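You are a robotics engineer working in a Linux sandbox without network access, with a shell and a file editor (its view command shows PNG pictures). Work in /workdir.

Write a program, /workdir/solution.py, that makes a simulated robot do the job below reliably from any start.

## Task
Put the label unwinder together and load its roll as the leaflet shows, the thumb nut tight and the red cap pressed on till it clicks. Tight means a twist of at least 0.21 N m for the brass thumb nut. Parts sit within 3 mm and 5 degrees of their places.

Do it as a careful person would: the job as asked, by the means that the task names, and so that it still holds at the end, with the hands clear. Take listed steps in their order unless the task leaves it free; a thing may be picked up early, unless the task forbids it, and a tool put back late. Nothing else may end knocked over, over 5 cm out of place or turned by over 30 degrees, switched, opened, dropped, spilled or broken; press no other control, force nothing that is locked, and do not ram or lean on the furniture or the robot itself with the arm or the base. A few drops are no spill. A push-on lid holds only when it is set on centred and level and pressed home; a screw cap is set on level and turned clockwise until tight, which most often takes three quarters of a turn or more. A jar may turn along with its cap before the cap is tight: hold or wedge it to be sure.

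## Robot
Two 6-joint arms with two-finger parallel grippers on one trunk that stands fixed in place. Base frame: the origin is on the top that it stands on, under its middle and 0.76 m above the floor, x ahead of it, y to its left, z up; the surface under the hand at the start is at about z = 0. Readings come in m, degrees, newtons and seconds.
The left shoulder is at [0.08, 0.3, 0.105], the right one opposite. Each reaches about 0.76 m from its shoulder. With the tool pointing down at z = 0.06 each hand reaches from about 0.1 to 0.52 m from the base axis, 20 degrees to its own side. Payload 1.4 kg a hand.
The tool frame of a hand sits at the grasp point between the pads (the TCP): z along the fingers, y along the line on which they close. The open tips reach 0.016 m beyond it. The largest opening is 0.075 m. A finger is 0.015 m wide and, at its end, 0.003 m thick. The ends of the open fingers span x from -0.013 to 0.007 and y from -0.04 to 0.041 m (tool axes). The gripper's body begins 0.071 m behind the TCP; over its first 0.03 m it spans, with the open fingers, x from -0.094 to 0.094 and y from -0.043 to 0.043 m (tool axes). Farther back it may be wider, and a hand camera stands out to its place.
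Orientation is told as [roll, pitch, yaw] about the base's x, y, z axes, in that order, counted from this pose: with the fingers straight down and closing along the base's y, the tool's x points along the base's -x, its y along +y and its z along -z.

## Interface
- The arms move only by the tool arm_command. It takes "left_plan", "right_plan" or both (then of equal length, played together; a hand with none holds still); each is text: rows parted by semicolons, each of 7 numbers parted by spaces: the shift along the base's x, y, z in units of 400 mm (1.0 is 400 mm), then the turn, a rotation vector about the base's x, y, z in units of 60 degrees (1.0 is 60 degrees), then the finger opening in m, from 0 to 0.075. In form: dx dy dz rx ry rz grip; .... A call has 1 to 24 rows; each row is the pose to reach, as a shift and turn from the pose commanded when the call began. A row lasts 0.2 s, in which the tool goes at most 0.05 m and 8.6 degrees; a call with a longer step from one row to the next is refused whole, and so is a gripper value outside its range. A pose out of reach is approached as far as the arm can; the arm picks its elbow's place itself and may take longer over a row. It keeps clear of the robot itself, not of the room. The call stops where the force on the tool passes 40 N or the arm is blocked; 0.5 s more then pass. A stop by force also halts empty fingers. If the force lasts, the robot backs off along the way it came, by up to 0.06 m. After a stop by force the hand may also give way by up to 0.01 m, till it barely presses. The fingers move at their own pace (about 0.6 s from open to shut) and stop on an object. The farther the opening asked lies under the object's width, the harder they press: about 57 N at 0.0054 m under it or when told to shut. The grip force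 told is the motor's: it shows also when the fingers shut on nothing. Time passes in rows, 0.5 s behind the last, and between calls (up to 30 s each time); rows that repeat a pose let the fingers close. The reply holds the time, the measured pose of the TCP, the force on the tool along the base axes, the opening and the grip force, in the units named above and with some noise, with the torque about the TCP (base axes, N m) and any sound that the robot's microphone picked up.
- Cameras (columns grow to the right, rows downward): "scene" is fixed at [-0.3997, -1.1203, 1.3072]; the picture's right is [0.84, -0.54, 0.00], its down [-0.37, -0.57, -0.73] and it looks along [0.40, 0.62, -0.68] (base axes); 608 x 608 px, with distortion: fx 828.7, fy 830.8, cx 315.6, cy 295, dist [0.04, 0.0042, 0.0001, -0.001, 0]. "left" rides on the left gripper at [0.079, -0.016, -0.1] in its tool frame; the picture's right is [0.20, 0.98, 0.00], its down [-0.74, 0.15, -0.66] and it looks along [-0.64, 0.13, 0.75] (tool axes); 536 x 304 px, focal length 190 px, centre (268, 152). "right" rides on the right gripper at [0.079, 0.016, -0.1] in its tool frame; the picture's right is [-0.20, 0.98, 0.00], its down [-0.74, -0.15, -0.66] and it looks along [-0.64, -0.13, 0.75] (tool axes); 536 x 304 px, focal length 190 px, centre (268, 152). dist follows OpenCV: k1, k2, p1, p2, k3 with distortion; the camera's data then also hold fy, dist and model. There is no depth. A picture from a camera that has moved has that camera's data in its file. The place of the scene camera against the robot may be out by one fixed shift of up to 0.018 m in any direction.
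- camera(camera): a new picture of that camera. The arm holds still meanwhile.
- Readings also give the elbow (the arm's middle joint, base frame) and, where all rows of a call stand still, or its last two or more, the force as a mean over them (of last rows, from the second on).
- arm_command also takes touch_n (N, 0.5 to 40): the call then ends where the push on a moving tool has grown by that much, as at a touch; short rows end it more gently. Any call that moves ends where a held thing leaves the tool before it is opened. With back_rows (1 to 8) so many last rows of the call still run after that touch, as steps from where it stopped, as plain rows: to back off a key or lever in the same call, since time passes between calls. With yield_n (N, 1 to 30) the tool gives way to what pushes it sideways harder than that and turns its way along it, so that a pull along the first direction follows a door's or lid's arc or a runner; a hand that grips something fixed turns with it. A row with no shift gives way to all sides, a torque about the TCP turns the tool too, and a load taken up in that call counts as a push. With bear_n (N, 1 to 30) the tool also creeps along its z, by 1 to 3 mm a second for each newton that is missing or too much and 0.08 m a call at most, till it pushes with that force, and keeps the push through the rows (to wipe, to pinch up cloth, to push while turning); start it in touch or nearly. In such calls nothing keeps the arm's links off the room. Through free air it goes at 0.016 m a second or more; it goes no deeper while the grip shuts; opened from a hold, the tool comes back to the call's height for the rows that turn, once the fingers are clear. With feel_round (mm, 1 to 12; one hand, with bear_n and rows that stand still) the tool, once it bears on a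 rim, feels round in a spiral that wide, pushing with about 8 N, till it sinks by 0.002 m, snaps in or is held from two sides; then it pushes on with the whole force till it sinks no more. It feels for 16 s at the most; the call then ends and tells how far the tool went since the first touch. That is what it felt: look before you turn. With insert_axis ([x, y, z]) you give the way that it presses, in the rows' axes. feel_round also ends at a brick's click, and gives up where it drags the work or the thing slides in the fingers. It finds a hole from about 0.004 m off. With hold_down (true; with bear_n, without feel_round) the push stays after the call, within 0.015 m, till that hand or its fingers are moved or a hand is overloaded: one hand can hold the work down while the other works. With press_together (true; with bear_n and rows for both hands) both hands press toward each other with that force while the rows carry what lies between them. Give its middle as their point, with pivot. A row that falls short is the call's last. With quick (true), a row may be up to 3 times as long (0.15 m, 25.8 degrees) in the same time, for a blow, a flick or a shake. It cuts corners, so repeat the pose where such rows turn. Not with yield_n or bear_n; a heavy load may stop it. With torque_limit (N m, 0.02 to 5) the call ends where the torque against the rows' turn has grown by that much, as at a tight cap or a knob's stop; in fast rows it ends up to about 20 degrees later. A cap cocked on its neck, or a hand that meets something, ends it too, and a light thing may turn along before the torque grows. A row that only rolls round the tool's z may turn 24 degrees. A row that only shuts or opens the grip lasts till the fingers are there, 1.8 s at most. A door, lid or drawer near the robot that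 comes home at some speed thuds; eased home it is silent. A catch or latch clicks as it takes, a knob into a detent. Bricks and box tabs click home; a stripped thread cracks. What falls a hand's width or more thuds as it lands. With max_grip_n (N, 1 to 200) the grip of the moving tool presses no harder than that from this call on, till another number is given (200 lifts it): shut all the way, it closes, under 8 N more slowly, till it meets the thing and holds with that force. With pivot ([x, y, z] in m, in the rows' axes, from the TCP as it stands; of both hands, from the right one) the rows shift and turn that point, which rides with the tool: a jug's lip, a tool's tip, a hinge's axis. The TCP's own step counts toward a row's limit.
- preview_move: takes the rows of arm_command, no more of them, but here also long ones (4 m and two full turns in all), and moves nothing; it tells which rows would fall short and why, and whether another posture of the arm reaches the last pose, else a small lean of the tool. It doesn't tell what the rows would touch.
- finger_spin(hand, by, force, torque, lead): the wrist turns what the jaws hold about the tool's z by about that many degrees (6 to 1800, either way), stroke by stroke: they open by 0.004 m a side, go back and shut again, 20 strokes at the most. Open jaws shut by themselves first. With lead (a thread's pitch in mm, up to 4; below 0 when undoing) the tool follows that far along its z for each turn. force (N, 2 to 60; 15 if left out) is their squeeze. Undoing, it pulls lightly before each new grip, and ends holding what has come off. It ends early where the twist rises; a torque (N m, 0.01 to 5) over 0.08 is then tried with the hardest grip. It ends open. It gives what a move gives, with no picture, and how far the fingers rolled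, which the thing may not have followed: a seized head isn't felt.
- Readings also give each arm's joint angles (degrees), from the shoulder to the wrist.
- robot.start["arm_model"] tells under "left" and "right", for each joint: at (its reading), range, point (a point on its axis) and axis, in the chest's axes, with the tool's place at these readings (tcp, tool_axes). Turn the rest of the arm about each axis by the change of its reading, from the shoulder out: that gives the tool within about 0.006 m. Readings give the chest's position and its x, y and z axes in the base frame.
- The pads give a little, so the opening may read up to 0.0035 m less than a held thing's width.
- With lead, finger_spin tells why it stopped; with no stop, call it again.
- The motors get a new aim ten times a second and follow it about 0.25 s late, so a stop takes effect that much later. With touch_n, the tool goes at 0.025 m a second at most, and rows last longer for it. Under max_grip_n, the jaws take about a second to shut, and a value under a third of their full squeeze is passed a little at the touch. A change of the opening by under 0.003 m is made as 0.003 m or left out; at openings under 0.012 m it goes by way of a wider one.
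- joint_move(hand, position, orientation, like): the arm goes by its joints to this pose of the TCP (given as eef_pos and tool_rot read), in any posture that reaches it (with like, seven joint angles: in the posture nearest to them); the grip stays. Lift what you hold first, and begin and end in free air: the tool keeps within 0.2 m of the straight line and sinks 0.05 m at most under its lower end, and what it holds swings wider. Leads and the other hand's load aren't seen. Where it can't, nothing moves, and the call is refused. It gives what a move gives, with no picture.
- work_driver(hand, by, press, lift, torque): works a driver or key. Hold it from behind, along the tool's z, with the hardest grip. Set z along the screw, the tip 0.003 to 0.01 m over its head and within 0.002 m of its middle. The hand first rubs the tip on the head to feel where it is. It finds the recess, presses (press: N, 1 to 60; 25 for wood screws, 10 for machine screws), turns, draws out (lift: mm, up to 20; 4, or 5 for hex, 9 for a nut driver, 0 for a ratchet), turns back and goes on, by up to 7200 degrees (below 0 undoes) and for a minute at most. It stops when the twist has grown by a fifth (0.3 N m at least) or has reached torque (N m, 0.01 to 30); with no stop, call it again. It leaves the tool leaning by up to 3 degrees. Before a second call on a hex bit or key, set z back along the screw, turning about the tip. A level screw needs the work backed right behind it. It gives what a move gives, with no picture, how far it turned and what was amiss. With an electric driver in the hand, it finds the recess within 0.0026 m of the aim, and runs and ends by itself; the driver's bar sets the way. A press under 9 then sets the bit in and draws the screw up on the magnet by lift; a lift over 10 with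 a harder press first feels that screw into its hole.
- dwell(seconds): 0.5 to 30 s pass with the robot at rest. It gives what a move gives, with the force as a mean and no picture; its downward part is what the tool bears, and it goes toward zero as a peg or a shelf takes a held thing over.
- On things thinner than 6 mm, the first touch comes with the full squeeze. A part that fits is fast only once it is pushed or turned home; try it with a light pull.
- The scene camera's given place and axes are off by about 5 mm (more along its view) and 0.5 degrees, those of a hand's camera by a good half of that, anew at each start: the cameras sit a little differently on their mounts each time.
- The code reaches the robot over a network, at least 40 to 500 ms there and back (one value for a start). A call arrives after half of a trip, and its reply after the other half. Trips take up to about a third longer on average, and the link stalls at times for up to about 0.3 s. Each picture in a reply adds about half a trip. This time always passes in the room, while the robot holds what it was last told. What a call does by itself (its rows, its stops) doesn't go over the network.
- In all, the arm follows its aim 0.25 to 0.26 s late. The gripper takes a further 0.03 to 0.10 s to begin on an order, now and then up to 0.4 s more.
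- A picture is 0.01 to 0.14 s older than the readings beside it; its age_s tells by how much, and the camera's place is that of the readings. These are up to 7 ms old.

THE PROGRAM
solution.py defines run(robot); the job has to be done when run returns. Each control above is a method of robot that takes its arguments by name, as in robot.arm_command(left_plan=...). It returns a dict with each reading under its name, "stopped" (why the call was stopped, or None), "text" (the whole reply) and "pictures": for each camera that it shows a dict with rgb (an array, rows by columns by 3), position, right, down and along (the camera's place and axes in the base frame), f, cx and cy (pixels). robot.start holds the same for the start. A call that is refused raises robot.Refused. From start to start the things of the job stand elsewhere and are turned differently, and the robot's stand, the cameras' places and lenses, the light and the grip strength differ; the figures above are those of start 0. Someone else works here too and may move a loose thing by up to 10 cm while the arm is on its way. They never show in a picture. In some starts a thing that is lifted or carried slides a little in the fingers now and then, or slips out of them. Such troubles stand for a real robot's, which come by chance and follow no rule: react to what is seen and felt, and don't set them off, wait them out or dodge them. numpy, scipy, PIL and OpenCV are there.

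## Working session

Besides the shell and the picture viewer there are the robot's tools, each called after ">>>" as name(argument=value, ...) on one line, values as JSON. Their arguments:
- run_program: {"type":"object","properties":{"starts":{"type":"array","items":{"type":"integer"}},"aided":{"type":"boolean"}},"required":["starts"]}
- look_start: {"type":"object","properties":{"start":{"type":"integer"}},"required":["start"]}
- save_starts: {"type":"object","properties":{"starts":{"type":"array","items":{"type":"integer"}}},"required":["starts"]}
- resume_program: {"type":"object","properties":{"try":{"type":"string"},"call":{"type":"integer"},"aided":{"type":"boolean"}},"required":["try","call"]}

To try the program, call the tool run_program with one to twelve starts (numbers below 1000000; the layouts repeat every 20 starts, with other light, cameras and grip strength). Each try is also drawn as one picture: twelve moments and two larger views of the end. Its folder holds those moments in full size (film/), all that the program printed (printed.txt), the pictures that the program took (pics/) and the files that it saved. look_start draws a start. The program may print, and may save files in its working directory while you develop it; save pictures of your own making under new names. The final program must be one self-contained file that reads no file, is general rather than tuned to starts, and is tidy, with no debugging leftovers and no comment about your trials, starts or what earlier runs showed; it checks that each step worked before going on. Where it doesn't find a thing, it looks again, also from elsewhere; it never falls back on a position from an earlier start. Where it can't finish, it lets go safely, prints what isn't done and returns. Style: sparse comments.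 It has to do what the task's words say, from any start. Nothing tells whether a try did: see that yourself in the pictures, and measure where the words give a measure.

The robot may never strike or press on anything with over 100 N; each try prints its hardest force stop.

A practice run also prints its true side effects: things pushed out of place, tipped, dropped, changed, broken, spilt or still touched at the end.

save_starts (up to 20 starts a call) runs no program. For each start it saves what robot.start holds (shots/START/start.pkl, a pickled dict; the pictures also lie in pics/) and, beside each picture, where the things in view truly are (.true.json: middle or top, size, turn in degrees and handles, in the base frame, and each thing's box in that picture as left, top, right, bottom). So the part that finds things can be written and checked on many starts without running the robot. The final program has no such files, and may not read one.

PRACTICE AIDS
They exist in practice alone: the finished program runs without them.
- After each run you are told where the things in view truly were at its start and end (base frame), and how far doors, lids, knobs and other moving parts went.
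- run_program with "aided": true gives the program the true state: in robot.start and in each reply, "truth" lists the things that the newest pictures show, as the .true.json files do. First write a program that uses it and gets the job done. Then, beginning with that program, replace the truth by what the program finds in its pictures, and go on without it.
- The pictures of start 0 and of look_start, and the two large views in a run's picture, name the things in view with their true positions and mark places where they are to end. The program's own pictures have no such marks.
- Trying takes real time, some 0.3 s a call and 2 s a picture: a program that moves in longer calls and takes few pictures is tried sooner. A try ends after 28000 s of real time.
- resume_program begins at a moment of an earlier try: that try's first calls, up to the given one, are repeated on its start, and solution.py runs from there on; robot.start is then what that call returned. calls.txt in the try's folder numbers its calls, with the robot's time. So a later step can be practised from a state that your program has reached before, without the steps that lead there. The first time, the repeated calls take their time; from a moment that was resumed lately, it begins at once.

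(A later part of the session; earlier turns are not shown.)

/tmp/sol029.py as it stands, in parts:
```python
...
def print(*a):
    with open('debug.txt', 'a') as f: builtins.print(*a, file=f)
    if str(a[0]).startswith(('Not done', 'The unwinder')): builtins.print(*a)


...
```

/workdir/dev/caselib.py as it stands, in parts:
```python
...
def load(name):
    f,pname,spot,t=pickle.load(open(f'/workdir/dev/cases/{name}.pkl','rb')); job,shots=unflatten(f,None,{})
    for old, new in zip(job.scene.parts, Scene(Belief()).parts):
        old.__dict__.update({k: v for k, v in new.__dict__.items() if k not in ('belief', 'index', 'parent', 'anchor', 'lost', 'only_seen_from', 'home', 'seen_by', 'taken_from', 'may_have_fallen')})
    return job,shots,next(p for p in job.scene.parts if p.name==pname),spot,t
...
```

```bash
cd /workdir/dev && sed -n 1,350p f_run.py
```

```text
GRIP_POINT, FINGERTIP = np.array([-1, 0, 8]) * MM, 15 * MM
BODY_PROFILE = np.array([(-45, -220), (-45, -101), (-94, -101), (-94, -64), (65, -64), (104, -110), (45, -150),
                         (45, -220)])
BODY = np.array([[x, y, z] for start, end in zip(BODY_PROFILE, BODY_PROFILE[1:]) for y in np.linspace(-60, 60, 13)
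                 for x, z in np.linspace(start, end, int(np.hypot(*(end - start)) / 10) + 2)]) * MM
FINGER_SKIN = np.array([[x, y, -back] for back in np.linspace(-12, 64, 13)
                        for x in np.linspace(np.interp(back, [-12, -1, 64], [-7, -15, -82]), 8, 11)
                        for y in np.linspace(0, np.interp(back, [-12, -1, 25, 66], [2, 3, 9, 25]), 3)]) * MM
LEANS = np.arange(0, 26, 5) * DEG
SWIVELS = np.array([0, 20, -20, 40, -40, 50, -50, 65, -65, 80, -80]) * DEG
CARRY_GRIP_N = 30
TIGHT_NM = 0.32


def clearance(points, things):
    """The least distance of the points from the things, counting all that is under them as taken."""
    least = np.inf
    for thing in things:
        local = apply(inverse(thing.pose()), points)
        for axis, radius, _, high in thing.solids:
            sideways = np.linalg.norm(local[:, :2] - axis, axis=1) - radius
            least = min(least, np.maximum(sideways, local[:, 2] - high).min())
    return least


def gripping(point, yaw, lean):
    axes = tool_axes(yaw, lean)
    return frame(point - axes @ GRIP_POINT, axes)


def grasp_pose(part, spot, yaw, lean):
    """The tool's pose when it holds the part upright on the spot."""
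    lowest = part.grip_bottom + 1.5 * MM + 8 * MM * np.cos(lean) + 6 * MM * np.sin(lean)
    return gripping(spot + max(lowest, part.height - 26 * MM) * UP, yaw, lean)


def turning_grasps(part, bearing):
    """Shallow grasps, each with a lean to set the part down at; first those that turn it most towards upright."""
    axis, least, ways = part.pose()[:3, 2], 11.5 * MM, []
    level, lowest = np.array([0, 10, -10, 20, -20, 30]) * DEG, np.r_[-np.inf, -np.inf, part.spot()[2] + least]
    on_end, reach = abs(axis[2]) > 0.9, max(least, part.height - least)
    if on_end:
        ways = [(part.spot() + reach * UP, bearing + swivel, turn * DEG) for swivel in SWIVELS for turn in (90, -90)]
    else:
        for top in [top for top in (axis, -axis) if top[2] > -0.2] if part.reversible else [axis]:
            point = np.maximum(part.middle() + top * (reach - part.height / 2), lowest)
            yaw, tilt = np.arctan2(top[1], top[0]), np.arccos(top[2])
            turn = min(tilt, np.pi / 2) if tilt < 105 * DEG else tilt - np.pi / 2
            ways += [(point, yaw, turn), (point, yaw + np.pi, -turn)]
    for share in [0] if part.upright() else [1, 0.91, 0.84, 0]:
        lows = np.arange(-34, 0, 4) * DEG if share else level
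        for askew, low, (point, yaw, turn) in product([0] if on_end else [0, 18, -18], lows, ways):
            first, second = (low, low + share * abs(turn))[::1 if turn > 0 else -1]
            yield gripping(point, yaw + askew * DEG, first), second
    for lean, across in product(level, [] if on_end else [90, -90]):
        yield gripping(np.maximum(part.middle(), lowest), np.arctan2(axis[1], axis[0]) + across * DEG, lean), lean


def placing(part, hold, spot, yaw, lean):
    """The tool's pose at which the part, so held, or else a fingertip comes down on the spot."""
    pose = part.resting(spot, tool_axes(yaw, lean) @ hold[:3, :3]) @ inverse(hold)
    return raised(pose, max(0.0, spot[2] + FINGERTIP - pose[2, 3]))


def wide(span):
    return min(span + 0.022, Hand.OPEN)


class Job:
    def __init__(self, robot):
        self.robot, self.belief = robot, Belief()
        self.right, self.left = (Hand(robot, self.belief, side) for side in ("right", "left"))
        self.scene = Scene(self.belief)
        self.studied, self.grasps, self.attempt, self.tight = [], [], 0, False
        self.nut_lift = 2 * MM  # keeps the fingertips off the wider hub under the nut

    def other(self, hand):
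        return self.left if hand is self.right else self.right

    def park(self, hand):
        if gap(hand.pose(), hand.rest)[0] > 0.03:
            hand.travel(hand.rest)

    def travel(self, hand, goal):
        self.park(self.other(hand))
        hand.travel(goal)

    def look(self, hand, *wanted):
        return self.scene.update(hand.shoot(), wanted)

    @staticmethod
    def expect(thing, seen, must_show=True):
        if thing.lost or (must_show and thing not in seen):
            thing.seen_by.clear()
            raise Setback(f"the {thing.name} is not where it was")

    # Finding things

    def viewpoints(self, hand, position):
        radius, bearing = hand.chain.polar(position)
        for back, aside in [(0.09, 0), (0.06, 0.04), (0.06, -0.04), (0.14, 0), (0.02, 0)]:
            near = np.clip(radius - back, 0.12, 0.36)
            pose = hand.vantage(near, bearing + aside / radius, swivel=-np.arctan2(aside, max(radius - near, 0) + 0.03))
            if gap(pose, hand.pose())[0] > 0.03:
                yield pose

    def search_poses(self, hand, thing):
        """Round the thing's last place, then where it is usually kept, then all over."""
        if thing.anchor is not None:
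            yield from self.viewpoints(hand, thing.position())
        bearings = (-60, -35, -10, 15, 45, 70) if hand is self.right else (0, -25, -50, -75)
        usual = -20 if thing is not self.scene.base else 45 if hand is self.right else -60
        for radius, lean in [(0.17, 6), (0.12, -4), (0.28, 8)]:
            for bearing in sorted(bearings, key=lambda bearing: abs(bearing - usual)):
                yield hand.vantage(radius, bearing * DEG, lean * DEG)

    def sight(self, hand, thing):
        """Sees the thing where it was seen before from another place, searching for it if need be."""
        search = self.search_poses(hand, thing)
        nearby = None if thing.lost else self.viewpoints(hand, thing.position())
        if not hand.held:
            hand.grip = Hand.OPEN
        for _ in range(40):
            pose = None if thing.lost else next(nearby, None)
            if pose is None:
                thing.lost, pose = True, next(search, None)
            if pose is None:
                break
            self.travel(hand, pose)
            if thing in self.look(hand, *(self.scene.missing_beside(thing) or [thing])):
                if thing.confirmed(hand):
                    return True
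                nearby = self.viewpoints(hand, thing.position())
        return False

    def locate(self, hand, thing):
        if not (self.sight(hand, thing) or self.sight(self.other(hand), thing)):
            thing.may_have_fallen = True
            raise Setback(f"the {thing.name} was not found")

    def study(self, hand, thing, height):
        """Looks at a thing from several sides, which calibrates the arm around it."""
        if (hand, thing) in self.studied:
            return
        for back, swivel, lean in [(0.01, 0, 12), (0, 50, 8), (0, -50, 8), (0.09, 0, 27), (0.03, 0, 5)]:
            radius, bearing = hand.chain.polar(thing.position())
            poses = (hand.polar_pose(max(radius - back - closer, 0.13), bearing, height, lean * DEG, swivel * DEG)
                     for closer in np.arange(0, 0.3, 0.02))
            pose = next(filter(hand.reaches, poses), None)
            if pose is not None:
                self.travel(hand, pose)
                if thing not in self.look(hand):
                    self.locate(hand, thing)
        self.studied.append((hand, thing))

    def beyond_work(self, places):
        """How far the places lie to the side of the parts and the base. Out there, other things stand."""
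        marks = [part.home for part in self.scene.parts if part.home is not None]
        across = np.vstack(marks + [apply(self.scene.base.pose(), Base.corners)])[:, 1]
        return np.maximum(across.min() - places[..., 1], places[..., 1] - across.max())

    def inspect(self, hand, part):
        """Looks closely from several sides at what may be a fallen part. Returns whether it is."""
        spot, middle, shots = part.spot(), part.middle(), []
        bearing, hand.grip, part.lost = hand.chain.polar(middle)[1], Hand.OPEN, True
        rises = (0.06, 0.09, 0.13) if self.beyond_work(spot) < 0.06 else (0.13,)
        for swivel, lean in [(-70, 0), (0, 25), (70, 0), (0, 0)]:
            poses = (frame(middle + rise * UP, tool_axes(bearing, (lean + more) * DEG) @ rot(UP * swivel * DEG))
                     for rise in rises for more in (0, 10, 20))
            pose = next((pose for pose in poses if self.room(hand, part, pose, Hand.OPEN) > 8 * MM and hand.reaches(pose)),
                        None)
            if pose is not None:
                self.travel(hand, pose)
                shots.append(hand.shoot())
                self.scene.update(shots[-1])
        leaning = [rot(heading(angle) * min(20 * DEG, 8 * MM / part.radius)) for angle in np.arange(6) * np.pi / 3]
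        return self.scene.examine(shots, part, [(spot, part.attitudes(2.5 * MM) + leaning)], views=2)

    def recover(self, part):
        """Searches for a part that may lie any way up, by what has changed. Returns whether it was found."""
        scene, last, dismissed, shots = self.scene, part.position(), [], []
        for hand in sorted((self.right, self.left), key=lambda hand: hand.chain.polar(last)[0]):
            hand.grip = Hand.OPEN
            part.lose(last)
            for earlier in sorted(hand.album, key=lambda shot: level_gap(shot.posture.read[:3, 3], last)):
                viewpoint = hand.errors.tool(earlier.posture, self.belief.mean)
                self.travel(hand, viewpoint)
                hand.go(viewpoint)
                shot = hand.shoot()
                scene.update(shot)
                shot.of_interest = changes(shot, earlier, part)
                shots.append(shot)
                guesses = [(part.spot(pose), [pose[:3, :3]]) for pose in scene.candidates(shot, part, fallen=True)
                           if all(level_gap(part.spot(pose), spot) > 0.015 for spot in dismissed)]
                if scene.examine(shots, part, guesses, views=1):
                    dismissed.append(part.spot())
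                    nearest = self.hands_for(part.spot())[0]
                    if self.inspect(nearest, part):
                        part.seen_by.add(nearest.side)
                        return True
        return False

    def fill_album(self, hand, tray):
        """Takes pictures from the tray to the middle of the top, to tell later where something has fallen."""
        radius, bearing = hand.chain.polar(np.mean([part.home for part in tray], axis=0))
        inwards = -np.sign(hand.chain.root[1])
        sweep = np.arange(bearing - 15 * DEG * inwards, 80 * DEG * inwards, 20 * DEG * inwards)
        places = [(0.14 if i % 2 else max(0.25, radius - 0.04 * (i + 1)), angle) for i, angle in enumerate(sweep)]
        for place in [(radius - 0.02, bearing + 3 * DEG * inwards)] + places:
            self.travel(hand, hand.vantage(*place))
            hand.album.append(hand.shoot())
            self.scene.update(hand.album[-1])

    def survey(self, tray):
        """Finds the base and the parts in a tray, all of which a hand has to keep clear of."""
        scene, hand = self.scene, self.left if tray is self.scene.flanges else self.right
        if not scene.base.confirmed():
            self.locate(self.right, scene.base)
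        self.study(self.right, scene.base, 0.15)
        for part in tray:
            if part.home is None:
                if not part.confirmed():
                    self.locate(hand, part)
                part.home = part.position()
        if hand is self.left and not any(studier is hand for studier, _ in self.studied):
            self.study(hand, scene.blue, 0.11)
        if not hand.album:
            self.fill_album(hand, tray)

    # Planning

    def room(self, hand, part, pose, opening):
        """How far the hand at this pose keeps from the things, the top, the trays' rims, the signs and the leaflet."""
        scene, finger = self.scene, FINGER_SKIN + [0, opening / 2, 0]
        points, place = apply(pose, np.vstack([BODY, finger, finger * [1, -1, 1]])), apply(pose, GRIP_POINT)
        body, homes = points[:len(BODY)], np.array([other.home for other in scene.parts if other.home is not None])
        beside = [thing for thing in scene.known() if thing is not part and thing.parent is not hand
                  and (thing is scene.base or level_gap(thing.position(), place) > 5 * MM)]
        over_tray = level_gap(body[:, None], homes).min(axis=1) < 0.085
        gaps = [clearance(points, beside), scene.base.gap_to_plate(points).min() + 5 * MM,
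                (body[:, 2] - TRAY_RIM * over_tray).min(),
                np.maximum(SIGN_DISTANCE - self.beyond_work(body), body[:, 2] - SIGN_HEIGHT).min()]
        if level_gap(place, homes).min() > 0.085:
            foot = max(LEAFLET_X, 0 if part.lost else place[0] + 0.02, *apply(scene.base.pose(), Base.corners)[:, 0])
            gaps.append((foot + LEAFLET_SLOPE * body[:, 2] - body[:, 0]).min())
        return min(gaps)

    def free(self, hand, part, pose):
        """Whether the hand can come down to this pose round the part."""
        path = [above(pose, rise) for rise in (0, 0.025, 0.06, leeway(pose))]
        opening = wide(part.span(pose))
        return all(self.room(hand, part, step, opening) > 3 * MM for step in path) and all(map(hand.reaches, path))

    def times_tried(self, pose):
        """How often the fingers have already gone for a part about here and this way round."""
        return sum(gap(pose, other)[0] < 0.02 and abs(pose[:3, 1] @ other[:3, 1]) > 0.85 for other in self.grasps)

    def yaws(self, hand, part, spot, lean, rises=(0, 0.06)):
        """The yaws at which the hand can hold the part there and at these heights above, the roomiest first."""
        base, bearing, swivels, rated = self.scene.base, hand.chain.polar(spot)[1], list(SWIVELS), []
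        if 0 < base.distance(spot) < part.radius + 0.02:
            along_plate = (np.arctan2(*base.pose()[1::-1, 0]) - bearing) % (np.pi / 2)
            swivels += [along_plate, along_plate - np.pi / 2]
        for swivel in swivels:
            pose = grasp_pose(part, spot, bearing + swivel, lean)
            room = self.room(hand, part, pose, wide(part.width))
            if room > 3 * MM:
                rated.append((abs(swivel) * 0.003 - min(room, 0.012), bearing + swivel, pose))
        for _, yaw, pose in sorted(rated, key=lambda option: option[0]):
            if all(hand.reaches(raised(pose, rise)) for rise in rises):
                yield yaw

    def seat_yaws(self, hand, part, lean):
        seat = part.seat
        rises = (0, seat.peg[2] + 0.015 - seat.release)
        return self.yaws(hand, part, self.scene.base.at(seat.peg, seat.release), lean, rises)

    def choose(self, yaws, purpose):
        """The best of the yaws, or a clearly different one if that has been tried in vain."""
        distinct = []
        for yaw in yaws:
            if all(abs(yaw - other) > 27 * DEG for other in distinct):
                distinct.append(yaw)
        if not distinct:
            raise Setback(f"no hand pose {purpose}")
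        return distinct[self.attempt // 2 % len(distinct)]

    @staticmethod
    def workable(leans, yaws):
        """The leans for which there are yaws, also if the part turns a little between the pads."""
        return (lean for lean in leans if all(next(yaws(lean + more * DEG), None) is not None for more in (-2, 0, 2)))

    def leans_at(self, hand, part, spot, leans=LEANS):
        return self.workable(leans, lambda lean: self.yaws(hand, part, spot, lean))

    def seat_leans(self, part):
        return {hand: list(self.workable(leans, lambda lean: self.seat_yaws(hand, part, lean)))
                for hand, leans in ((self.right, LEANS), (self.left, LEANS[:-1]))}

    def hands_for(self, position):
        """The hands that can work there clear of the other one, the nearer first."""
        hands = [hand for hand in (self.right, self.left) if level_gap(self.other(hand).rest[:3, 3], position) > 0.19]
        return sorted(hands, key=lambda hand: hand.chain.polar(position)[0])

    def plan(self, part, spot, seat_leans):
        """The hand and the lean with which the part can be both picked up there and fitted, or None."""
        return next(((hand, lean) for hand in self.hands_for(spot)
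                     for lean in self.leans_at(hand, part, spot, seat_leans[hand])), None)

    def free_spots(self, hand, part, middle=0.0):
        """Places on the bare top to either side of that y, the plainest first."""
        scene = self.scene
        spots = np.array([[x, middle + y, 0] for x in np.arange(0.16, 0.33, 0.02) for y in np.arange(-0.12, 0.11, 0.02)])
        free = scene.base.distance(spots) > part.radius + 0.03
        for other in scene.parts:
            if other.home is not None:
                free &= level_gap(spots, other.home) > part.radius + 0.11
            if other is not part and other.parent is None and not other.lost:
                free &= level_gap(spots, other.position()) > part.radius + other.radius + 0.03
        spots = spots[free]
        if not len(spots):
            return []
        self.travel(hand, next(self.viewpoints(hand, spots.mean(axis=0))))
        cost = busyness(hand.shoot(), spots, part.radius + 0.015) + 0.3 * level_gap(spots, spots.mean(axis=0))
        debug('spots', len(spots), spots[cost.argmin()], float(cost.min()))
        return list(spots[np.argsort(cost)])

    # Handling

    def upright_grasp(self, hand, part, lean):
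        poses = [grasp_pose(part, part.foot(), yaw, lean) for yaw in self.yaws(hand, part, part.foot(), lean)]
        if not poses:
            raise Setback(f"no hand pose to take the {part.name}")
        return min(poses, key=self.times_tried)

    def grasp(self, hand, part, pose):
        on_part, span = inverse(part.pose()) @ pose, part.span(pose)
        hand.grip = wide(span)
        self.grasps.append(pose)
        self.travel(hand, above(pose, leeway(pose)))
        for rise in (0.025, 0.016):
            self.expect(part, self.look(hand), must_show=rise > 0.02 and part.parent is None and part.upright())
            hand.go(above(part.pose() @ on_part, rise), step=0.01)
        pose = part.pose() @ on_part
        depth = 2 * part.middle()[2] - part.spot()[2] - pose[2, 3] + FINGERTIP
        if hand.sink(hand.pose()[2, 3] - pose[2, 3] - 2 * MM):
            hand.go(pose)
        elif hand.pose()[2, 3] - pose[2, 3] < 0.3 * depth:
```

```bash
cd /workdir/dev && sed -n 350,700p f_run.py
```

```text
        elif hand.pose()[2, 3] - pose[2, 3] < 0.3 * depth:
            hand.rise(1.5 * MM)
        else:
            raise Setback(f"the fingers did not get down round the {part.name}")
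        self.look(hand)
        debug('grasp', hand, part, part.pose() @ on_part)
        part.may_have_fallen = True
        if not hand.close_on(span, CARRY_GRIP_N):
            raise Setback(f"the fingers did not close on the {part.name}")
        local = inverse(hand.pose()) @ part.pose()
        if span == part.width:
            upright = unit(local[:3, 2] * [1, 0, 1])
            local = frame(local[:3, 3] * [1, 0, 1], np.c_[np.cross([0, 1, 0], upright), [0, 1, 0], upright])
        part.put(local, np.array([1.5, 0.5, 1.5]) * MM, 0.6 * DEG, parent=hand)
        hand.held = part
        self.scene.track_held(hand.shoot(), part)
        debug('held', hand, part)

    def pick(self, hand, part, pose):
        part.taken_from = part.spot()
        self.grasp(hand, part, pose)
        if hand.follow([above(hand.pose(), rise) for rise in (0.025, leeway(pose))], 0.013):
            raise Setback(f"the {part.name} could not be lifted")
        self.scene.track_held(hand.shoot(), part)
        debug('held', hand, part)

    def holding(self, hand, position, yaw):
        """The tool's pose that has the held part upright at the position."""
        return frame(position, rot(UP * yaw)) @ inverse(hand.held.local(self.belief.mean))

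    def let_go(self, hand):
        hand.held = None
        hand.set_grip(wide(hand.opening))

    def back_off(self, hand):
        """Lets go of what is not carried and goes straight up, clear of spindle and post."""
        if not hand.held and hand.grip == 0:
            hand.set_grip(hand.opening + 0.02)
        missing = hand.height() - hand.pose()[2, 3]
        if missing > 5 * MM:
            hand.follow([above(hand.pose(), missing)], 0.02)

    def set_down(self, hand, spot, yaw, lean):
        def goal():
            return placing(part, part.local(self.belief.mean), spot, yaw, lean)

        part = hand.held
        self.travel(hand, above(goal(), leeway(goal())))
        self.scene.track_held(hand.shoot(), part)
        hand.go(above(goal(), 0.022), step=0.013)
        hand.sink(0.024)
        if hand.pose()[2, 3] > goal()[2, 3] + 0.015:
            raise Setback(f"the {part.name} could not be set down")
        spot = part.spot() * [1, 1, 0] + spot[2] * UP
        self.let_go(hand)
        part.put(frame(spot), np.array([4, 4, 2]) * MM)
        hand.rise(0.02)
        self.back_off(hand)

    def stand(self, hand, spot):
        part, lean, aslant = hand.held, hand.carrying_lean(), hand.holds_aslant()
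        self.set_down(hand, spot, self.choose(self.yaws(hand, part, spot, lean), f"to set the {part.name} down"), lean)
        part.may_have_fallen = aslant

    def relay(self, part, seat_leans):
        """Sets the part down where a hand that can fit it is able to take it."""
        hand = self.hands_for(part.spot())[0]
        leans = list(self.leans_at(hand, part, part.foot()))
        for middle in (0.0, -0.22) if leans and any(seat_leans.values()) else ():
            for spot in self.free_spots(hand, part, middle):
                lean = next(self.leans_at(hand, part, spot, leans), None) if hand in self.hands_for(spot) else None
                plan = lean is not None and self.plan(part, spot, seat_leans)
                if plan:
                    self.pick(hand, part, self.upright_grasp(hand, part, lean))
                    self.stand(hand, spot)
                    return self.locate(plan[0], part)
        raise Setback(f"no hand can bring the {part.name} to its place")

    def bays(self, hand, part):
        """Free spots, each with a yaw at which the hand has room to lean far either way."""
        for middle in ((self.scene.base.position()[1] + hand.chain.root[1]) / 2, hand.chain.root[1], 0.0):
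            for spot, swivel in product(self.free_spots(hand, part, middle), (60, -60, 75, -75, 45, -45)):
                radius, bearing = hand.chain.polar(spot)
                poses = (gripping(spot + 0.012 * UP, bearing + swivel * DEG, lean * DEG) for lean in (-30, 48))
                if radius > 0.205 and all(self.free(hand, part, pose) for pose in poses):
                    yield spot, bearing + swivel * DEG

    def turn_over(self, part):
        """Turns a fallen part a quarter towards upright, or else lays it where there is room for that."""
        for hand in self.hands_for(part.spot()):
            bays, grasps = None, turning_grasps(part, hand.chain.polar(part.spot())[1])
            for pose, lean in sorted(grasps, key=lambda grasp: self.times_tried(grasp[0])):
                if not self.free(hand, part, pose):
                    continue
                hold = inverse(pose) @ part.pose()
                bays = list(islice(self.bays(hand, part), 6)) if bays is None else bays
                for spot, yaw in bays[self.attempt // 2:] + bays:
                    if self.free(hand, part, placing(part, hold, spot, yaw, lean)):
                        debug('turn', hand.side, np.arctan2(-pose[2, 0], -pose[2, 2]) / DEG, lean / DEG, spot, (yaw - hand.chain.polar(spot)[1]) / DEG)
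                        self.pick(hand, part, part.pose() @ inverse(hold))
                        return self.set_down(hand, spot, yaw, lean)
        raise Setback(f"the {part.name} cannot be turned upright")

    def fetch(self, part):
        scene = self.scene
        self.survey(scene.flanges if part in scene.flanges else scene.small_parts)
        for _ in range(6):
            if not (part.may_have_fallen and self.recover(part)):
                self.locate(self.hands_for(part.position())[0], part)
            hand = self.hands_for(part.spot())[0]
            if part.upright() and next(self.leans_at(hand, part, part.foot()), None) is not None:
                break
            self.turn_over(part)
        else:
            raise Setback(f"the {part.name} does not stay upright")
        part.may_have_fallen, seat_leans = False, self.seat_leans(part)
        if not self.plan(part, part.foot(), seat_leans):
            self.relay(part, seat_leans)
        plan = self.plan(part, part.foot(), seat_leans)
        debug('plan', part.name, plan and (plan[0].side, round(plan[1] / DEG)))
        if not plan:
            raise Setback(f"no hand can bring the {part.name} to its place")
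        hand, lean = plan
        self.study(hand, scene.base, 0.15)
        for thing in (scene.base, part):
            if not thing.confirmed(hand):
                self.locate(hand, thing)
        self.pick(hand, part, self.upright_grasp(hand, part, lean))

    # Fitting

    def aim(self, hand):
        """Brings the held part just over the rim that it has to pass."""
        scene, part = self.scene, hand.held
        base, seat = scene.base, part.seat
        if not base.confirmed(hand):
            self.locate(hand, base)
        yaws = [] if hand.holds_aslant() else list(self.seat_yaws(hand, part, hand.lean()))
        if not yaws:
            self.put_aside(hand)
        yaw = self.choose(yaws, f"to fit the {part.name}")
        self.travel(hand, self.holding(hand, base.at(seat.peg, seat.peg[2] + 0.025), yaw))
        for count, height in enumerate([seat.peg[2] + 0.012, seat.rim + 0.007] + [seat.rim + 0.004] * 4):
            shot = hand.shoot()
            self.expect(base, scene.update(shot), must_show=count == 0)
            scene.track_held(shot, part)
            debug('aim', hand, part, base.at(seat.peg, seat.rim))
            if count > 1 and level_gap(part.position(), base.at(seat.peg, 0)) < 0.7 * MM:
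                break
            hand.follow([self.holding(hand, base.at(seat.peg, height), yaw)], step=0.01)

    def lower(self, hand):
        """Slides the held part down its peg, feeling for the way where it sticks."""
        part = hand.held
        base, seat = self.scene.base, part.seat
        safely_on = np.clip(seat.rim - 0.015, seat.release + 3 * MM, seat.rest + 0.025)
        for spiral, low_enough in [(4, seat.release + 3 * MM), (6, safely_on)]:
            if not hand.sink(part.position()[2] - seat.release):
                if part.position()[2] > seat.release + 3 * MM:
                    hand.press(5, 2, feel_round=spiral)
                hand.press(1, 12)
            self.scene.track_held(hand.shoot(), part)
            debug('low', hand, part, base.at(seat.peg, seat.release))
            if level_gap(part.position(), base.at(seat.peg, 0)) > 4.5 * MM:
                break
            if part.position()[2] < low_enough:
                return
        raise Setback(f"the {part.name} did not go on")

    def press_cap(self, hand):
        hand.set_grip(0, max_grip_n=48)
        for force in (10, 16, 22, 27, 30):
            if not self.clicked():
                hand.press(force, 12)
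        hand.press(1, 20)

    def clicked(self):
        return any(sound in hand.sounds for hand in (self.right, self.left) for sound in ("snap", "click"))

    def height_of(self, hand, part):
        """How high the part sits on its peg, as seen from here or from elsewhere. None if it is not on it."""
        scene = self.scene
        poses = self.viewpoints(hand, scene.base.at(part.seat.peg, 0))
        while True:
            shot = hand.shoot()
            height = scene.height_on_peg(shot, part) if scene.base in scene.update(shot, [scene.base]) else None
            pose = next(poses, None) if height is None else None
            if pose is None:
                break
            self.back_off(hand)
            self.travel(hand, pose)
        if height is None:
            part.lose(scene.base.at(part.seat.peg, 0))
        return height

    def fit_held(self, hand):
        part = hand.held
        self.lower(hand)
        if part is self.scene.cap:
            self.press_cap(hand)
        height = part.position()[2]
        self.let_go(hand)
        self.scene.mount(part, height)
        self.back_off(hand)

    def nut_poses(self, hand):
        """The hand's pose on the nut as a function of its swivel, and how far it can swivel either way."""
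        nut, base = self.scene.nut, self.scene.base
        bearing = hand.chain.polar(base.at(SPINDLE, 0))[1]
        for span in np.array([90, 70, 50, 30]) * DEG:
            for lean in LEANS[:4]:
                def pose(swivel, rise=0.0):
                    spot = base.at(SPINDLE, nut.seat.rest + self.nut_lift + rise)
                    return grasp_pose(nut, spot, bearing + swivel, lean)

                if all(hand.reaches(pose(swivel)) for swivel in (-span, 0, span)) and hand.reaches(pose(0, 0.02)):
                    debug('nut', span / DEG, lean / DEG)
                    return pose, span
        raise Setback("the thumb nut cannot be turned from here")

    def screw_down(self, hand):
        """Turns the nut on stroke by stroke, since the wrist's range is small."""
        nut, (pose, span) = self.scene.nut, self.nut_poses(hand)
        idle_twists = []

        def swing(end, rise=0.0, **options):
            start = rotvec(hand.pose()[:3, :3] @ pose(0)[:3, :3].T)[2]
            shares = np.linspace(0, 1, int(abs(end - start) / (7.6 * DEG)) + 2)[1:]
            return hand.follow([pose(start + share * (end - start), share * rise) for share in shares], **options)

        def take_hold(swivel, force):
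            hand.set_grip(nut.width + 0.014)
            swing(swivel)
            self.expect(self.scene.base, self.look(hand), must_show=False)
            hand.go(pose(swivel), 1 * MM)
            if not hand.close_on(nut.width, force):
                self.nut_lift += 2 * MM * np.sign(hand.opening - nut.width)
                raise Setback("the fingers did not close on the thumb nut")

        hand.grip = wide(nut.width)
        self.travel(hand, pose(0, 0.04))
        self.expect(self.scene.base, self.look(hand))
        hand.go(pose(0), step=0.01)
        for _ in range(int(8 * np.pi / span)):
            take_hold(span, 25)
            if not swing(-span, -1.5 * MM, torque_limit=0.15):
                idle_twists.append(hand.twist())
                continue
            take_hold(span / 2, 200)
            friction = np.clip(np.median(idle_twists or [0.08]), 0.04, 0.2)
            debug('idle', np.array(idle_twists))
            if self.tighten(hand, TIGHT_NM + friction):
                self.back_off(hand)
                return
        raise Setback("the thumb nut did not come tight")

    def tighten(self, hand, reading):
        for _ in range(20):
            hand.follow([about(self.scene.base.at(SPINDLE, 0), -2.5 * DEG * UP) @ hand.pose()])
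            if hand.twist() > reading:
                return True
        return False

    def install(self, part):
        """Takes the part from wherever it is now one go further to its place, and checks it there."""
        scene = self.scene
        if part.lost and part.taken_from is not None and level_gap(part.position(), scene.base.at(part.seat.peg, 0)) < 0.03:
            self.locate(self.right, scene.base)
            self.height_of(self.right, part)
        if part.parent is None:
            self.fetch(part)
        if part.parent is scene.base:
            hand = self.right
            self.locate(hand, scene.base)
        else:
            hand = part.parent
            self.right.sounds = self.left.sounds = ""
            self.aim(hand)
            self.fit_held(hand)
        for _ in range(3):
            height = self.height_of(hand, part)
            if height is None:
                raise Setback(f"the {part.name} does not show on its peg")
            debug('height', part.name, height * 1e3)
            seated = height < part.seat.rest + 4 * MM
            if seated and (self.tight if part is scene.nut else part is not scene.cap or self.clicked()):
                return scene.settle(part)
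            if part is scene.nut and height < part.seat.release + 3 * MM:
                self.screw_down(hand)
                self.tight = True
            else:
                lean = next(self.leans_at(hand, part, part.foot()), LEANS[1])
                self.grasp(hand, part, self.upright_grasp(hand, part, lean))
                self.fit_held(hand)
        raise Setback(f"the {part.name} does not sit in its place")

    def put_aside(self, hand):
        """Sets the held part down where it was taken from, or else on the bare top."""
        def first_reached(spots):
            return next((spot for spot in spots if list(self.yaws(hand, part, spot, hand.carrying_lean()))), None)

        part = hand.held
        spot = first_reached([part.taken_from])
        spot = first_reached(self.free_spots(hand, part)) if spot is None else spot
        self.stand(hand, part.home if spot is None else spot)

    def attempt_to(self, action, *arguments):
        """Runs the action. After a setback it backs the hands off and returns False."""
        try:
            action(*arguments)
            return True
        except (Setback, self.robot.Refused) as trouble:
            print(f"Setback: {trouble}.")
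        for hand in (self.right, self.left) * 2:
            with suppress(Setback, self.robot.Refused):
                self.back_off(hand)
        return False

    def run(self):
        for hand in (self.right, self.left):
            self.attempt_to(self.park, hand)
        to_do = list(self.scene.parts)
        while to_do and self.attempt < 12:
            if self.attempt_to(self.install, to_do[0]):
                checkpoint(self, to_do[0].name.split()[-2])
                to_do, self.grasps, self.attempt = to_do[1:], [], 0
            else:
                self.attempt += 1
        self.attempt = 0
        for hand in (self.right, self.left):
            for _ in range(3):
                if hand.held:
                    self.attempt_to(self.put_aside, hand)
            self.attempt_to(self.park, hand)
        print("Not done: " + ", ".join(part.name for part in to_do) + "." if to_do else "The unwinder is assembled.")


def run(robot):
    Job(robot).run()
```

```bash
cd /workdir/dev && cat seg.sh rec.sh sum.sh lg.py pic.py; ./seg.sh 029_start19 120 205 | cut -c1-260 | head -90
```

```text
#!/bin/bash
# usage: seg.sh run from to [pattern]
awk -v a=$2 -v b=$3 '/^#/{n=substr($1,2)+0} n>=a&&n<=b' /workdir/runs/$1/debug.txt | grep -vE " cand | way " | grep -E "${4:-.}" | sed -E 's/ +/ /g; s/\[ /[/g; s/arm_command //; s/STOP None \[\]//' | cut -c1-170
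#!/bin/bash
for d in /workdir/runs/$1*; do echo "== $(basename $d)"; grep -E "Setback|examine [a-z ]* [12]\.| turn |Not done|Traceback|Error|limit at" $d/debug.txt | sed -E 's/ +/ /g; s/arm_command.*STOP//' | cut -c1-${2:-150} | uniq -c | sed -E 's/^ *1 //'; done
#!/bin/bash
# one compact summary per run folder
for d in /workdir/runs/$1_start*; do echo "== $(basename $d): $(grep -E ' plan ' $d/debug.txt | sed -E "s/.*\('(.).*', ([0-9]+)\)/\1\2/; s/.*None/-/" | tr '\n' ' ') | $(grep ' height ' $d/debug.txt | awk '{printf "%.0f ", $NF}') | re99 $(grep -c 're 99' $d/debug.txt) fails $(grep -c 'track.*FAIL' $d/debug.txt) feel $(grep -c feel_round $d/debug.txt)"; grep -B1 -E "Setback|Traceback|Not done" $d/debug.txt | awk '/^#/{n=$1} /Setback|Traceback|Not done/{print "   " n, $0}' | cut -c1-140 | head -${2:-12}; done
import pickle,sys
L=pickle.load(open('/workdir/runs/%s/log.pkl'%sys.argv[1],'rb'))
for n in range(int(sys.argv[2]),int(sys.argv[3])+1):
    name,k,o=L[n]; h='left' if 'left_plan' in k else 'right'
    if name!='camera': print(n,h[0],*[o[h+'_'+q] for q in ('eef_pos','tool_rot','ft_force','wrist_torque','opening')],{a:b for a,b in k.items() if a not in('left_plan','right_plan','insert_axis')} or '')
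    else: print(n,'camera')
# usage: pic.py run call [call...] -> /tmp/pic.png
import sys, pickle, glob, os, cv2, numpy as np
run=sys.argv[1]; log=pickle.load(open(f'/workdir/runs/{run}/log.pkl','rb'))
pics=sorted(f for f in glob.glob(f'/workdir/runs/{run}/pics/*.png') if not os.path.basename(f).startswith('000'))
pics.sort(key=lambda f:int(os.path.basename(f).split('_')[0]))
cams=[i for i,e in enumerate(log) if e[0]=='camera']; ims=[]
for c in map(int,sys.argv[2:]):
    k=int(np.searchsorted(cams,c)); im=cv2.imread(pics[k]); im=(255*(im/255)**.65).astype(np.uint8)
    s=2 if len(sys.argv)<=4 else 1.2
    im=cv2.resize(im,None,fx=s,fy=s,interpolation=cv2.INTER_CUBIC); cv2.putText(im,str(cams[k]),(5,20),0,.7,(0,255,255),2); ims.append(im)
if len(ims)>2:
    if len(ims)%2: ims.append(ims[0]*0)
    ims=[np.hstack(ims[i:i+2]) for i in range(0,len(ims),2)]
cv2.imwrite('/tmp/pic.png',np.vstack(ims))
#121 track base OK sup 1.00 sh 0.46 su 1.1 re 3.1 [197.4 -50.6 0. ] true [0.211, -0.051, 0.053] 0
#121 examine guide roller 1.54 [163.4 61.3 11.5] [1. -0.01 0. ] true ([0.177, 0.061, 0.011], 90)
#123 spots 75 [0.28 0.125 0. ] 0.01
#125 spots 108 [0.18 0.22 0. ] 0.03
#127 spots 24 [0.32 0.04 0. ] 0.02
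#127 turn left -34.0 55.74 [0.18 0.065 0. ] 60.0
#129 track base OK sup 0.98 sh 0.60 su 2.0 re 3.1 [197.3 -50.8 0. ] true [0.211, -0.051, 0.053] 0
#129 track guide roller OK sup 0.91 sh 1.00 su 1.9 re 2.5 [138.5 61.8 11.6] true [0.177, 0.061, 0.011] 90
#132 track base OK sup 0.97 sh 0.41 su 3.6 re 4.6 [196.7 -49.7 0. ] true [0.211, -0.051, 0.053] 0
#132 track guide roller OK sup 0.93 sh 1.00 su 1.8 re 3.2 [138.2 61.3 11.3] true [0.177, 0.061, 0.011] 90
#139 track base OK sup 0.91 sh 0.27 su 0.9 re 3.4 [196.9 -50.9 0. ] true [0.211, -0.051, 0.053] 0
#139 track guide roller OK sup 0.95 sh 1.00 su 1.2 re 2.5 [138.2 61.4 11.3] true [0.177, 0.061, 0.011] 90
#139 grasp miss (tool) [2.4 -0.3 -4.9] [0.3 -0.1 -0.2] F [-0.7 0.4 2. ]
#140 {'max_grip_n': 30} t 316.6 F [0.7, -0.2, 1.8] M [0.0, -0.03, 0.0] op 0.0212 30.2 
#141 track guide roller OK sup 0.86 sh 0.89 su 1.8 re 0.0 [137.3 60.7 11.2] true [0.177, 0.06, 0.011] 90 inhand [29.4 -0. 33.8] [0.5 -0. ]
#141 held guide roller [29.4 -0. 33.8] dx [0.3 -0. -0.7] [0.5 -0. 0. ] op 0.0212 30.2 F [0.7 -0.2 1.8]
#143 track guide roller OK sup 0.88 sh 0.88 su 1.7 re 0.0 [150.9 61.4 102. ] true [0.186, 0.061, 0.115] 124 inhand [29.8 -0.1 33.6] [0.7 0.2]
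#143 held guide roller [29.8 -0.1 33.6] dx [-0.1 -0.1 -0.8] [0.7 0.2 -0. ] op 0.0212 30.5 F [0.4 -0.3 -1.1]
#145 track guide roller OK sup 0.91 sh 0.88 su 1.0 re 0.0 [156.9 65.4 122.1] true [0.183, 0.064, 0.143] 150 inhand [29.9 -0.2 33.6] [0.7 0. ]
Setback: the guide roller could not be set down.
#152 track guide roller OK sup 0.90 sh 0.88 su 1.1 re 0.0 [144.5 71.5 67.1] true [0.176, 0.062, 0.08] 124 inhand [29.9 -0.2 33.6] [0.7 -0.2]
Setback: no hand pose to fit the guide roller.
#171 track base OK sup 0.97 sh 0.83 su 1.5 re 2.5 [197.3 -51. 0. ] true [0.211, -0.051, 0.053] 0
#171 examine guide roller 1.73 [153.1 57.6 17. ] [0.92 -0.39 -0.07] true ([0.17, 0.064, 0.011], 90)
#175 track base OK sup 1.00 sh 0.59 su 1.3 re 2.8 [197.4 -51.2 0. ] true [0.211, -0.051, 0.053] 0
#177 track base OK sup 1.00 sh 0.70 su 0.7 re 2.5 [197.3 -51.2 0. ] true [0.211, -0.051, 0.053] 0
#179 track base OK sup 1.00 sh 0.80 su 1.4 re 2.5 [197.4 -51.2 0. ] true [0.211, -0.051, 0.053] 0
#181 track base OK sup 1.00 sh 0.42 su 0.7 re 2.5 [197.4 -51.2 0. ] true [0.211, -0.051, 0.053] 0
#181 examine guide roller 1.53 [156.4 64. 11.1] [-0.9 0.44 -0.01] true ([0.17, 0.064, 0.011], 90)
#183 spots 75 [0.28 0.124 0. ] 0.01
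#185 spots 108 [0.2 0.22 0. ] 0.03
#187 spots 25 [0.32 0.04 0. ] 0.02
#187 turn left -14.0 61.32 [0.16 0.06 0. ] 75.0
#189 track base OK sup 0.99 sh 0.87 su 1.3 re 2.5 [197.1 -51.4 0. ] true [0.211, -0.051, 0.053] 0
#189 track guide roller OK sup 0.87 sh 1.00 su 1.1 re 2.5 [178.5 52.8 11.3] true [0.17, 0.064, 0.011] 90
#192 track base OK sup 1.00 sh 0.42 su 2.5 re 2.5 [197.2 -51.4 0. ] true [0.211, -0.051, 0.053] 0
#192 track guide roller OK sup 0.82 sh 1.00 su 1.8 re 2.5 [178.6 52.9 11.3] true [0.17, 0.064, 0.011] 90
#198 track base OK sup 1.00 sh 0.35 su 0.8 re 2.5 [197.1 -51.4 0. ] true [0.211, -0.051, 0.053] 0
#198 track guide roller OK sup 0.80 sh 1.00 su 0.7 re 2.5 [178.6 52.9 11.3] true [0.17, 0.064, 0.011] 90
#198 grasp miss (tool) [0.3 -0.8 -0.3] [-0. -0. 0.1] F [-0.3 -0.4 0.8]
#199 {'max_grip_n': 30} t 460.1 F [-0.8, 0.6, 0.8] M [0.0, 0.0, 0.01] op 0.0212 30.6 
#200 track guide roller OK sup 0.75 sh 0.95 su 2.6 re 0.0 [173.3 53.2 10.7] true [0.169, 0.071, 0.011] 90 inhand [-8.3 0.1 7.2] [-0. 0.4]
#200 held guide roller [-8.3 0.1 7.2] dx [-0.2 0.1 3.7] [-0. 0.4 0. ] op 0.0212 30.6 F [-0.8 0.6 0.8]
#202 track guide roller OK sup 0.87 sh 0.94 su 0.8 re 0.0 [176. 51.8 127.8] true [0.173, 0.069, 0.122] 103 inhand [-8.2 0.1 7.2] [-0. 0.4]
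#202 held guide roller [-8.2 0.1 7.2] dx [-0.1 0.1 3.8] [-0. 0.4 -0. ] op 0.0212 30.1 F [0.8 -0.6 -1. ]
#204 track guide roller OK sup 0.92 sh 0.94 su 0.6 re 99.0 [166.1 60.7 163.2] true [0.158, 0.057, 0.148] 128 inhand [-9.1 0. 7.9] [-0. -1.9]
Setback: the left arm was held up.
```

```bash
cd /workdir/dev && python3 lg.py 029_start19 143 160 | cut -c1-200; python3 - <<'E'
import pickle
L=pickle.load(open('/workdir/runs/029_start19/log.pkl','rb'))
for n in list(range(144,152))+list(range(203,210)):
    name,k,o=L[n]
    if name!='camera':
        print(n,[l for l in o['text'].split('\n') if l.strip() and not l.startswith(('left_','right_','t:','chest'))], o['left_joint angles'], o['left_elbow'])
E
```

```text
143 camera
144 l [0.182, 0.0585, 0.1681] [-1.8, -25.6, -3.0] [1.0, -2.2, 1.1] [-0.04, 0.06, -0.03] 0.0212 
145 camera
146 l [0.176, 0.0605, 0.0687] [-2.2, -54.8, -1.5] [-0.2, -0.4, 0.7] [0.06, 0.04, -0.02] 0.0212 
147 l [0.1777, 0.0595, 0.0688] [-2.6, -55.7, -1.2] [0.2, 0.6, -0.6] [0.0, 0.0, 0.02] 0.0212 
148 l [0.1777, 0.0596, 0.0688] [-2.6, -55.7, -1.1] [-0.2, 0.4, 0.3] [0.02, 0.03, 0.02] 0.0212 
149 l [0.1805, 0.0597, 0.162] [-2.4, -34.0, -2.4] [-1.0, 0.3, -2.4] [-0.03, -0.04, 0.05] 0.0212 
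150 l [0.1875, 0.0488, 0.1087] [-0.8, -1.1, -27.7] [0.2, -0.4, -0.6] [0.02, -0.02, -0.05] 0.0212 
151 l [0.1844, 0.0525, 0.1011] [-0.6, -0.5, -27.1] [1.0, -1.1, -0.7] [0.05, -0.03, 0.03] 0.0212 
152 camera
153 l [0.1841, 0.0528, 0.0689] [-1.5, -1.6, -27.0] [0.5, -0.4, -0.4] [0.04, 0.02, -0.03] 0.0212 
154 l [0.183, 0.053, 0.0644] [-1.2, -1.0, -27.6] [-1.8, 2.8, -1.5] [-0.01, 0.02, -0.04] 0.0212 
155 l [0.1838, 0.0523, 0.0654] [-1.2, -1.0, -27.2] [-0.3, 0.9, -1.4] [0.0, 0.01, 0.03] 0.0212 
156 l [0.1842, 0.0504, 0.0592] [-1.4, -1.2, -27.2] [0.4, -0.3, 0.2] [0.03, 0.01, -0.03] 0.0212 
157 l [0.1848, 0.0504, 0.0508] [-1.3, -1.1, -27.1] [0.1, -1.0, 0.7] [0.0, -0.02, 0.02] 0.0212 
158 l [0.1842, 0.0505, 0.0436] [-1.3, -1.1, -27.2] [0.4, -0.2, -0.8] [0.01, 0.04, -0.01] 0.0212 
159 l [0.1843, 0.0501, 0.0428] [-1.3, -1.1, -27.2] [-0.2, -0.3, 1.2] [-0.04, 0.02, -0.03] 0.0212 
160 l [0.1842, 0.05, 0.0428] [-1.3, -1.2, -27.2] [-0.5, -0.3, 2.7] [0.02, 0.05, 0.0] 0.0212 
144 ["left joints allow a turn about the tool's z of: [200.0, -50.0]"] [68.9, -7.4, 0.0, 101.5, 73.0, 112.4, 62.9] [0.055, 0.3131, 0.3669]
146 ["left joints allow a turn about the tool's z of: [90.0, 0.0]"] [88.6, -7.5, 0.0, 132.9, 46.6, 144.4, 81.9] [0.0599, 0.3139, 0.367]
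147 ["left joints allow a turn about the tool's z of: [90.0, 0.0]"] [88.7, -7.3, 0.0, 133.1, 46.0, 145.4, 81.9] [0.0601, 0.3131, 0.3669]
148 ["left hand out of reach, approached as far as the arm can: row 2 (row 2: the arm would meet the robot's body; short by 0.007 m and 0.0 degrees)", "left joints allow a turn about the tool's z of: [90.0, 0.0]"] [88.7, -7.3, 0.0, 133.1, 46.0, 145.4, 81.9] [0.0601, 0.3131, 0.3669]
149 ["left joints allow a turn about the tool's z of: [200.0, -50.0]"] [74.4, -10.6, 0.0, 107.2, 69.1, 121.2, 67.2] [0.052, 0.3279, 0.3648]
150 ["left joints allow a turn about the tool's z of: [160.0, -90.0]"] [58.4, 9.0, 0.0, 98.4, 71.3, 89.9, 30.7] [0.0918, 0.248, 0.366]
151 ["left joints allow a turn about the tool's z of: [160.0, -90.0]"] [58.5, 8.5, 0.0, 100.8, 69.9, 89.7, 31.4] [0.0909, 0.2499, 0.3659]
203 ["left joints allow a turn about the tool's z of: [210.0, -30.0]"] [72.6, -3.7, 0.0, 97.5, 80.3, 114.1, 78.6] [0.0612, 0.297, 0.3679]
205 ["left hand out of reach, approached as far as the arm can: row 6 (row 6: the arm would meet the robot's body; short by 0.01 m and 3.0 degrees)", "left joints allow a turn about the tool's z of: [130.0, -10.0]"] [88.2, -2.3, 0.0, 115.8, 70.6, 137.7, 97.7] [0.0599, 0.2909, 0.3691]
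206 ["left hand out of reach, approached as far as the arm can: row 1 (row 1: the arm would meet the robot's body; short by 0.013 m and 4.0 degrees)", "left joints allow a turn about the tool's z of: [130.0, -10.0]"] [88.1, -2.3, 0.0, 115.8, 70.7, 137.7, 97.7] [0.0599, 0.2909, 0.3691]
207 ["left joints allow a turn about the tool's z of: [230.0, -20.0]"] [85.9, -3.7, 0.0, 105.9, 79.3, 134.1, 94.3] [0.0599, 0.297, 0.3679]
208 ["left joints allow a turn about the tool's z of: [80.0, -160.0]"] [72.5, 7.7, 0.0, 101.9, 68.8, 89.3, -35.7] [0.0768, 0.247, 0.367]
209 ["left joints allow a turn about the tool's z of: [80.0, -160.0]"] [73.2, 7.6, 0.0, 103.6, 67.3, 89.5, -35.4] [0.0761, 0.247, 0.367]
```

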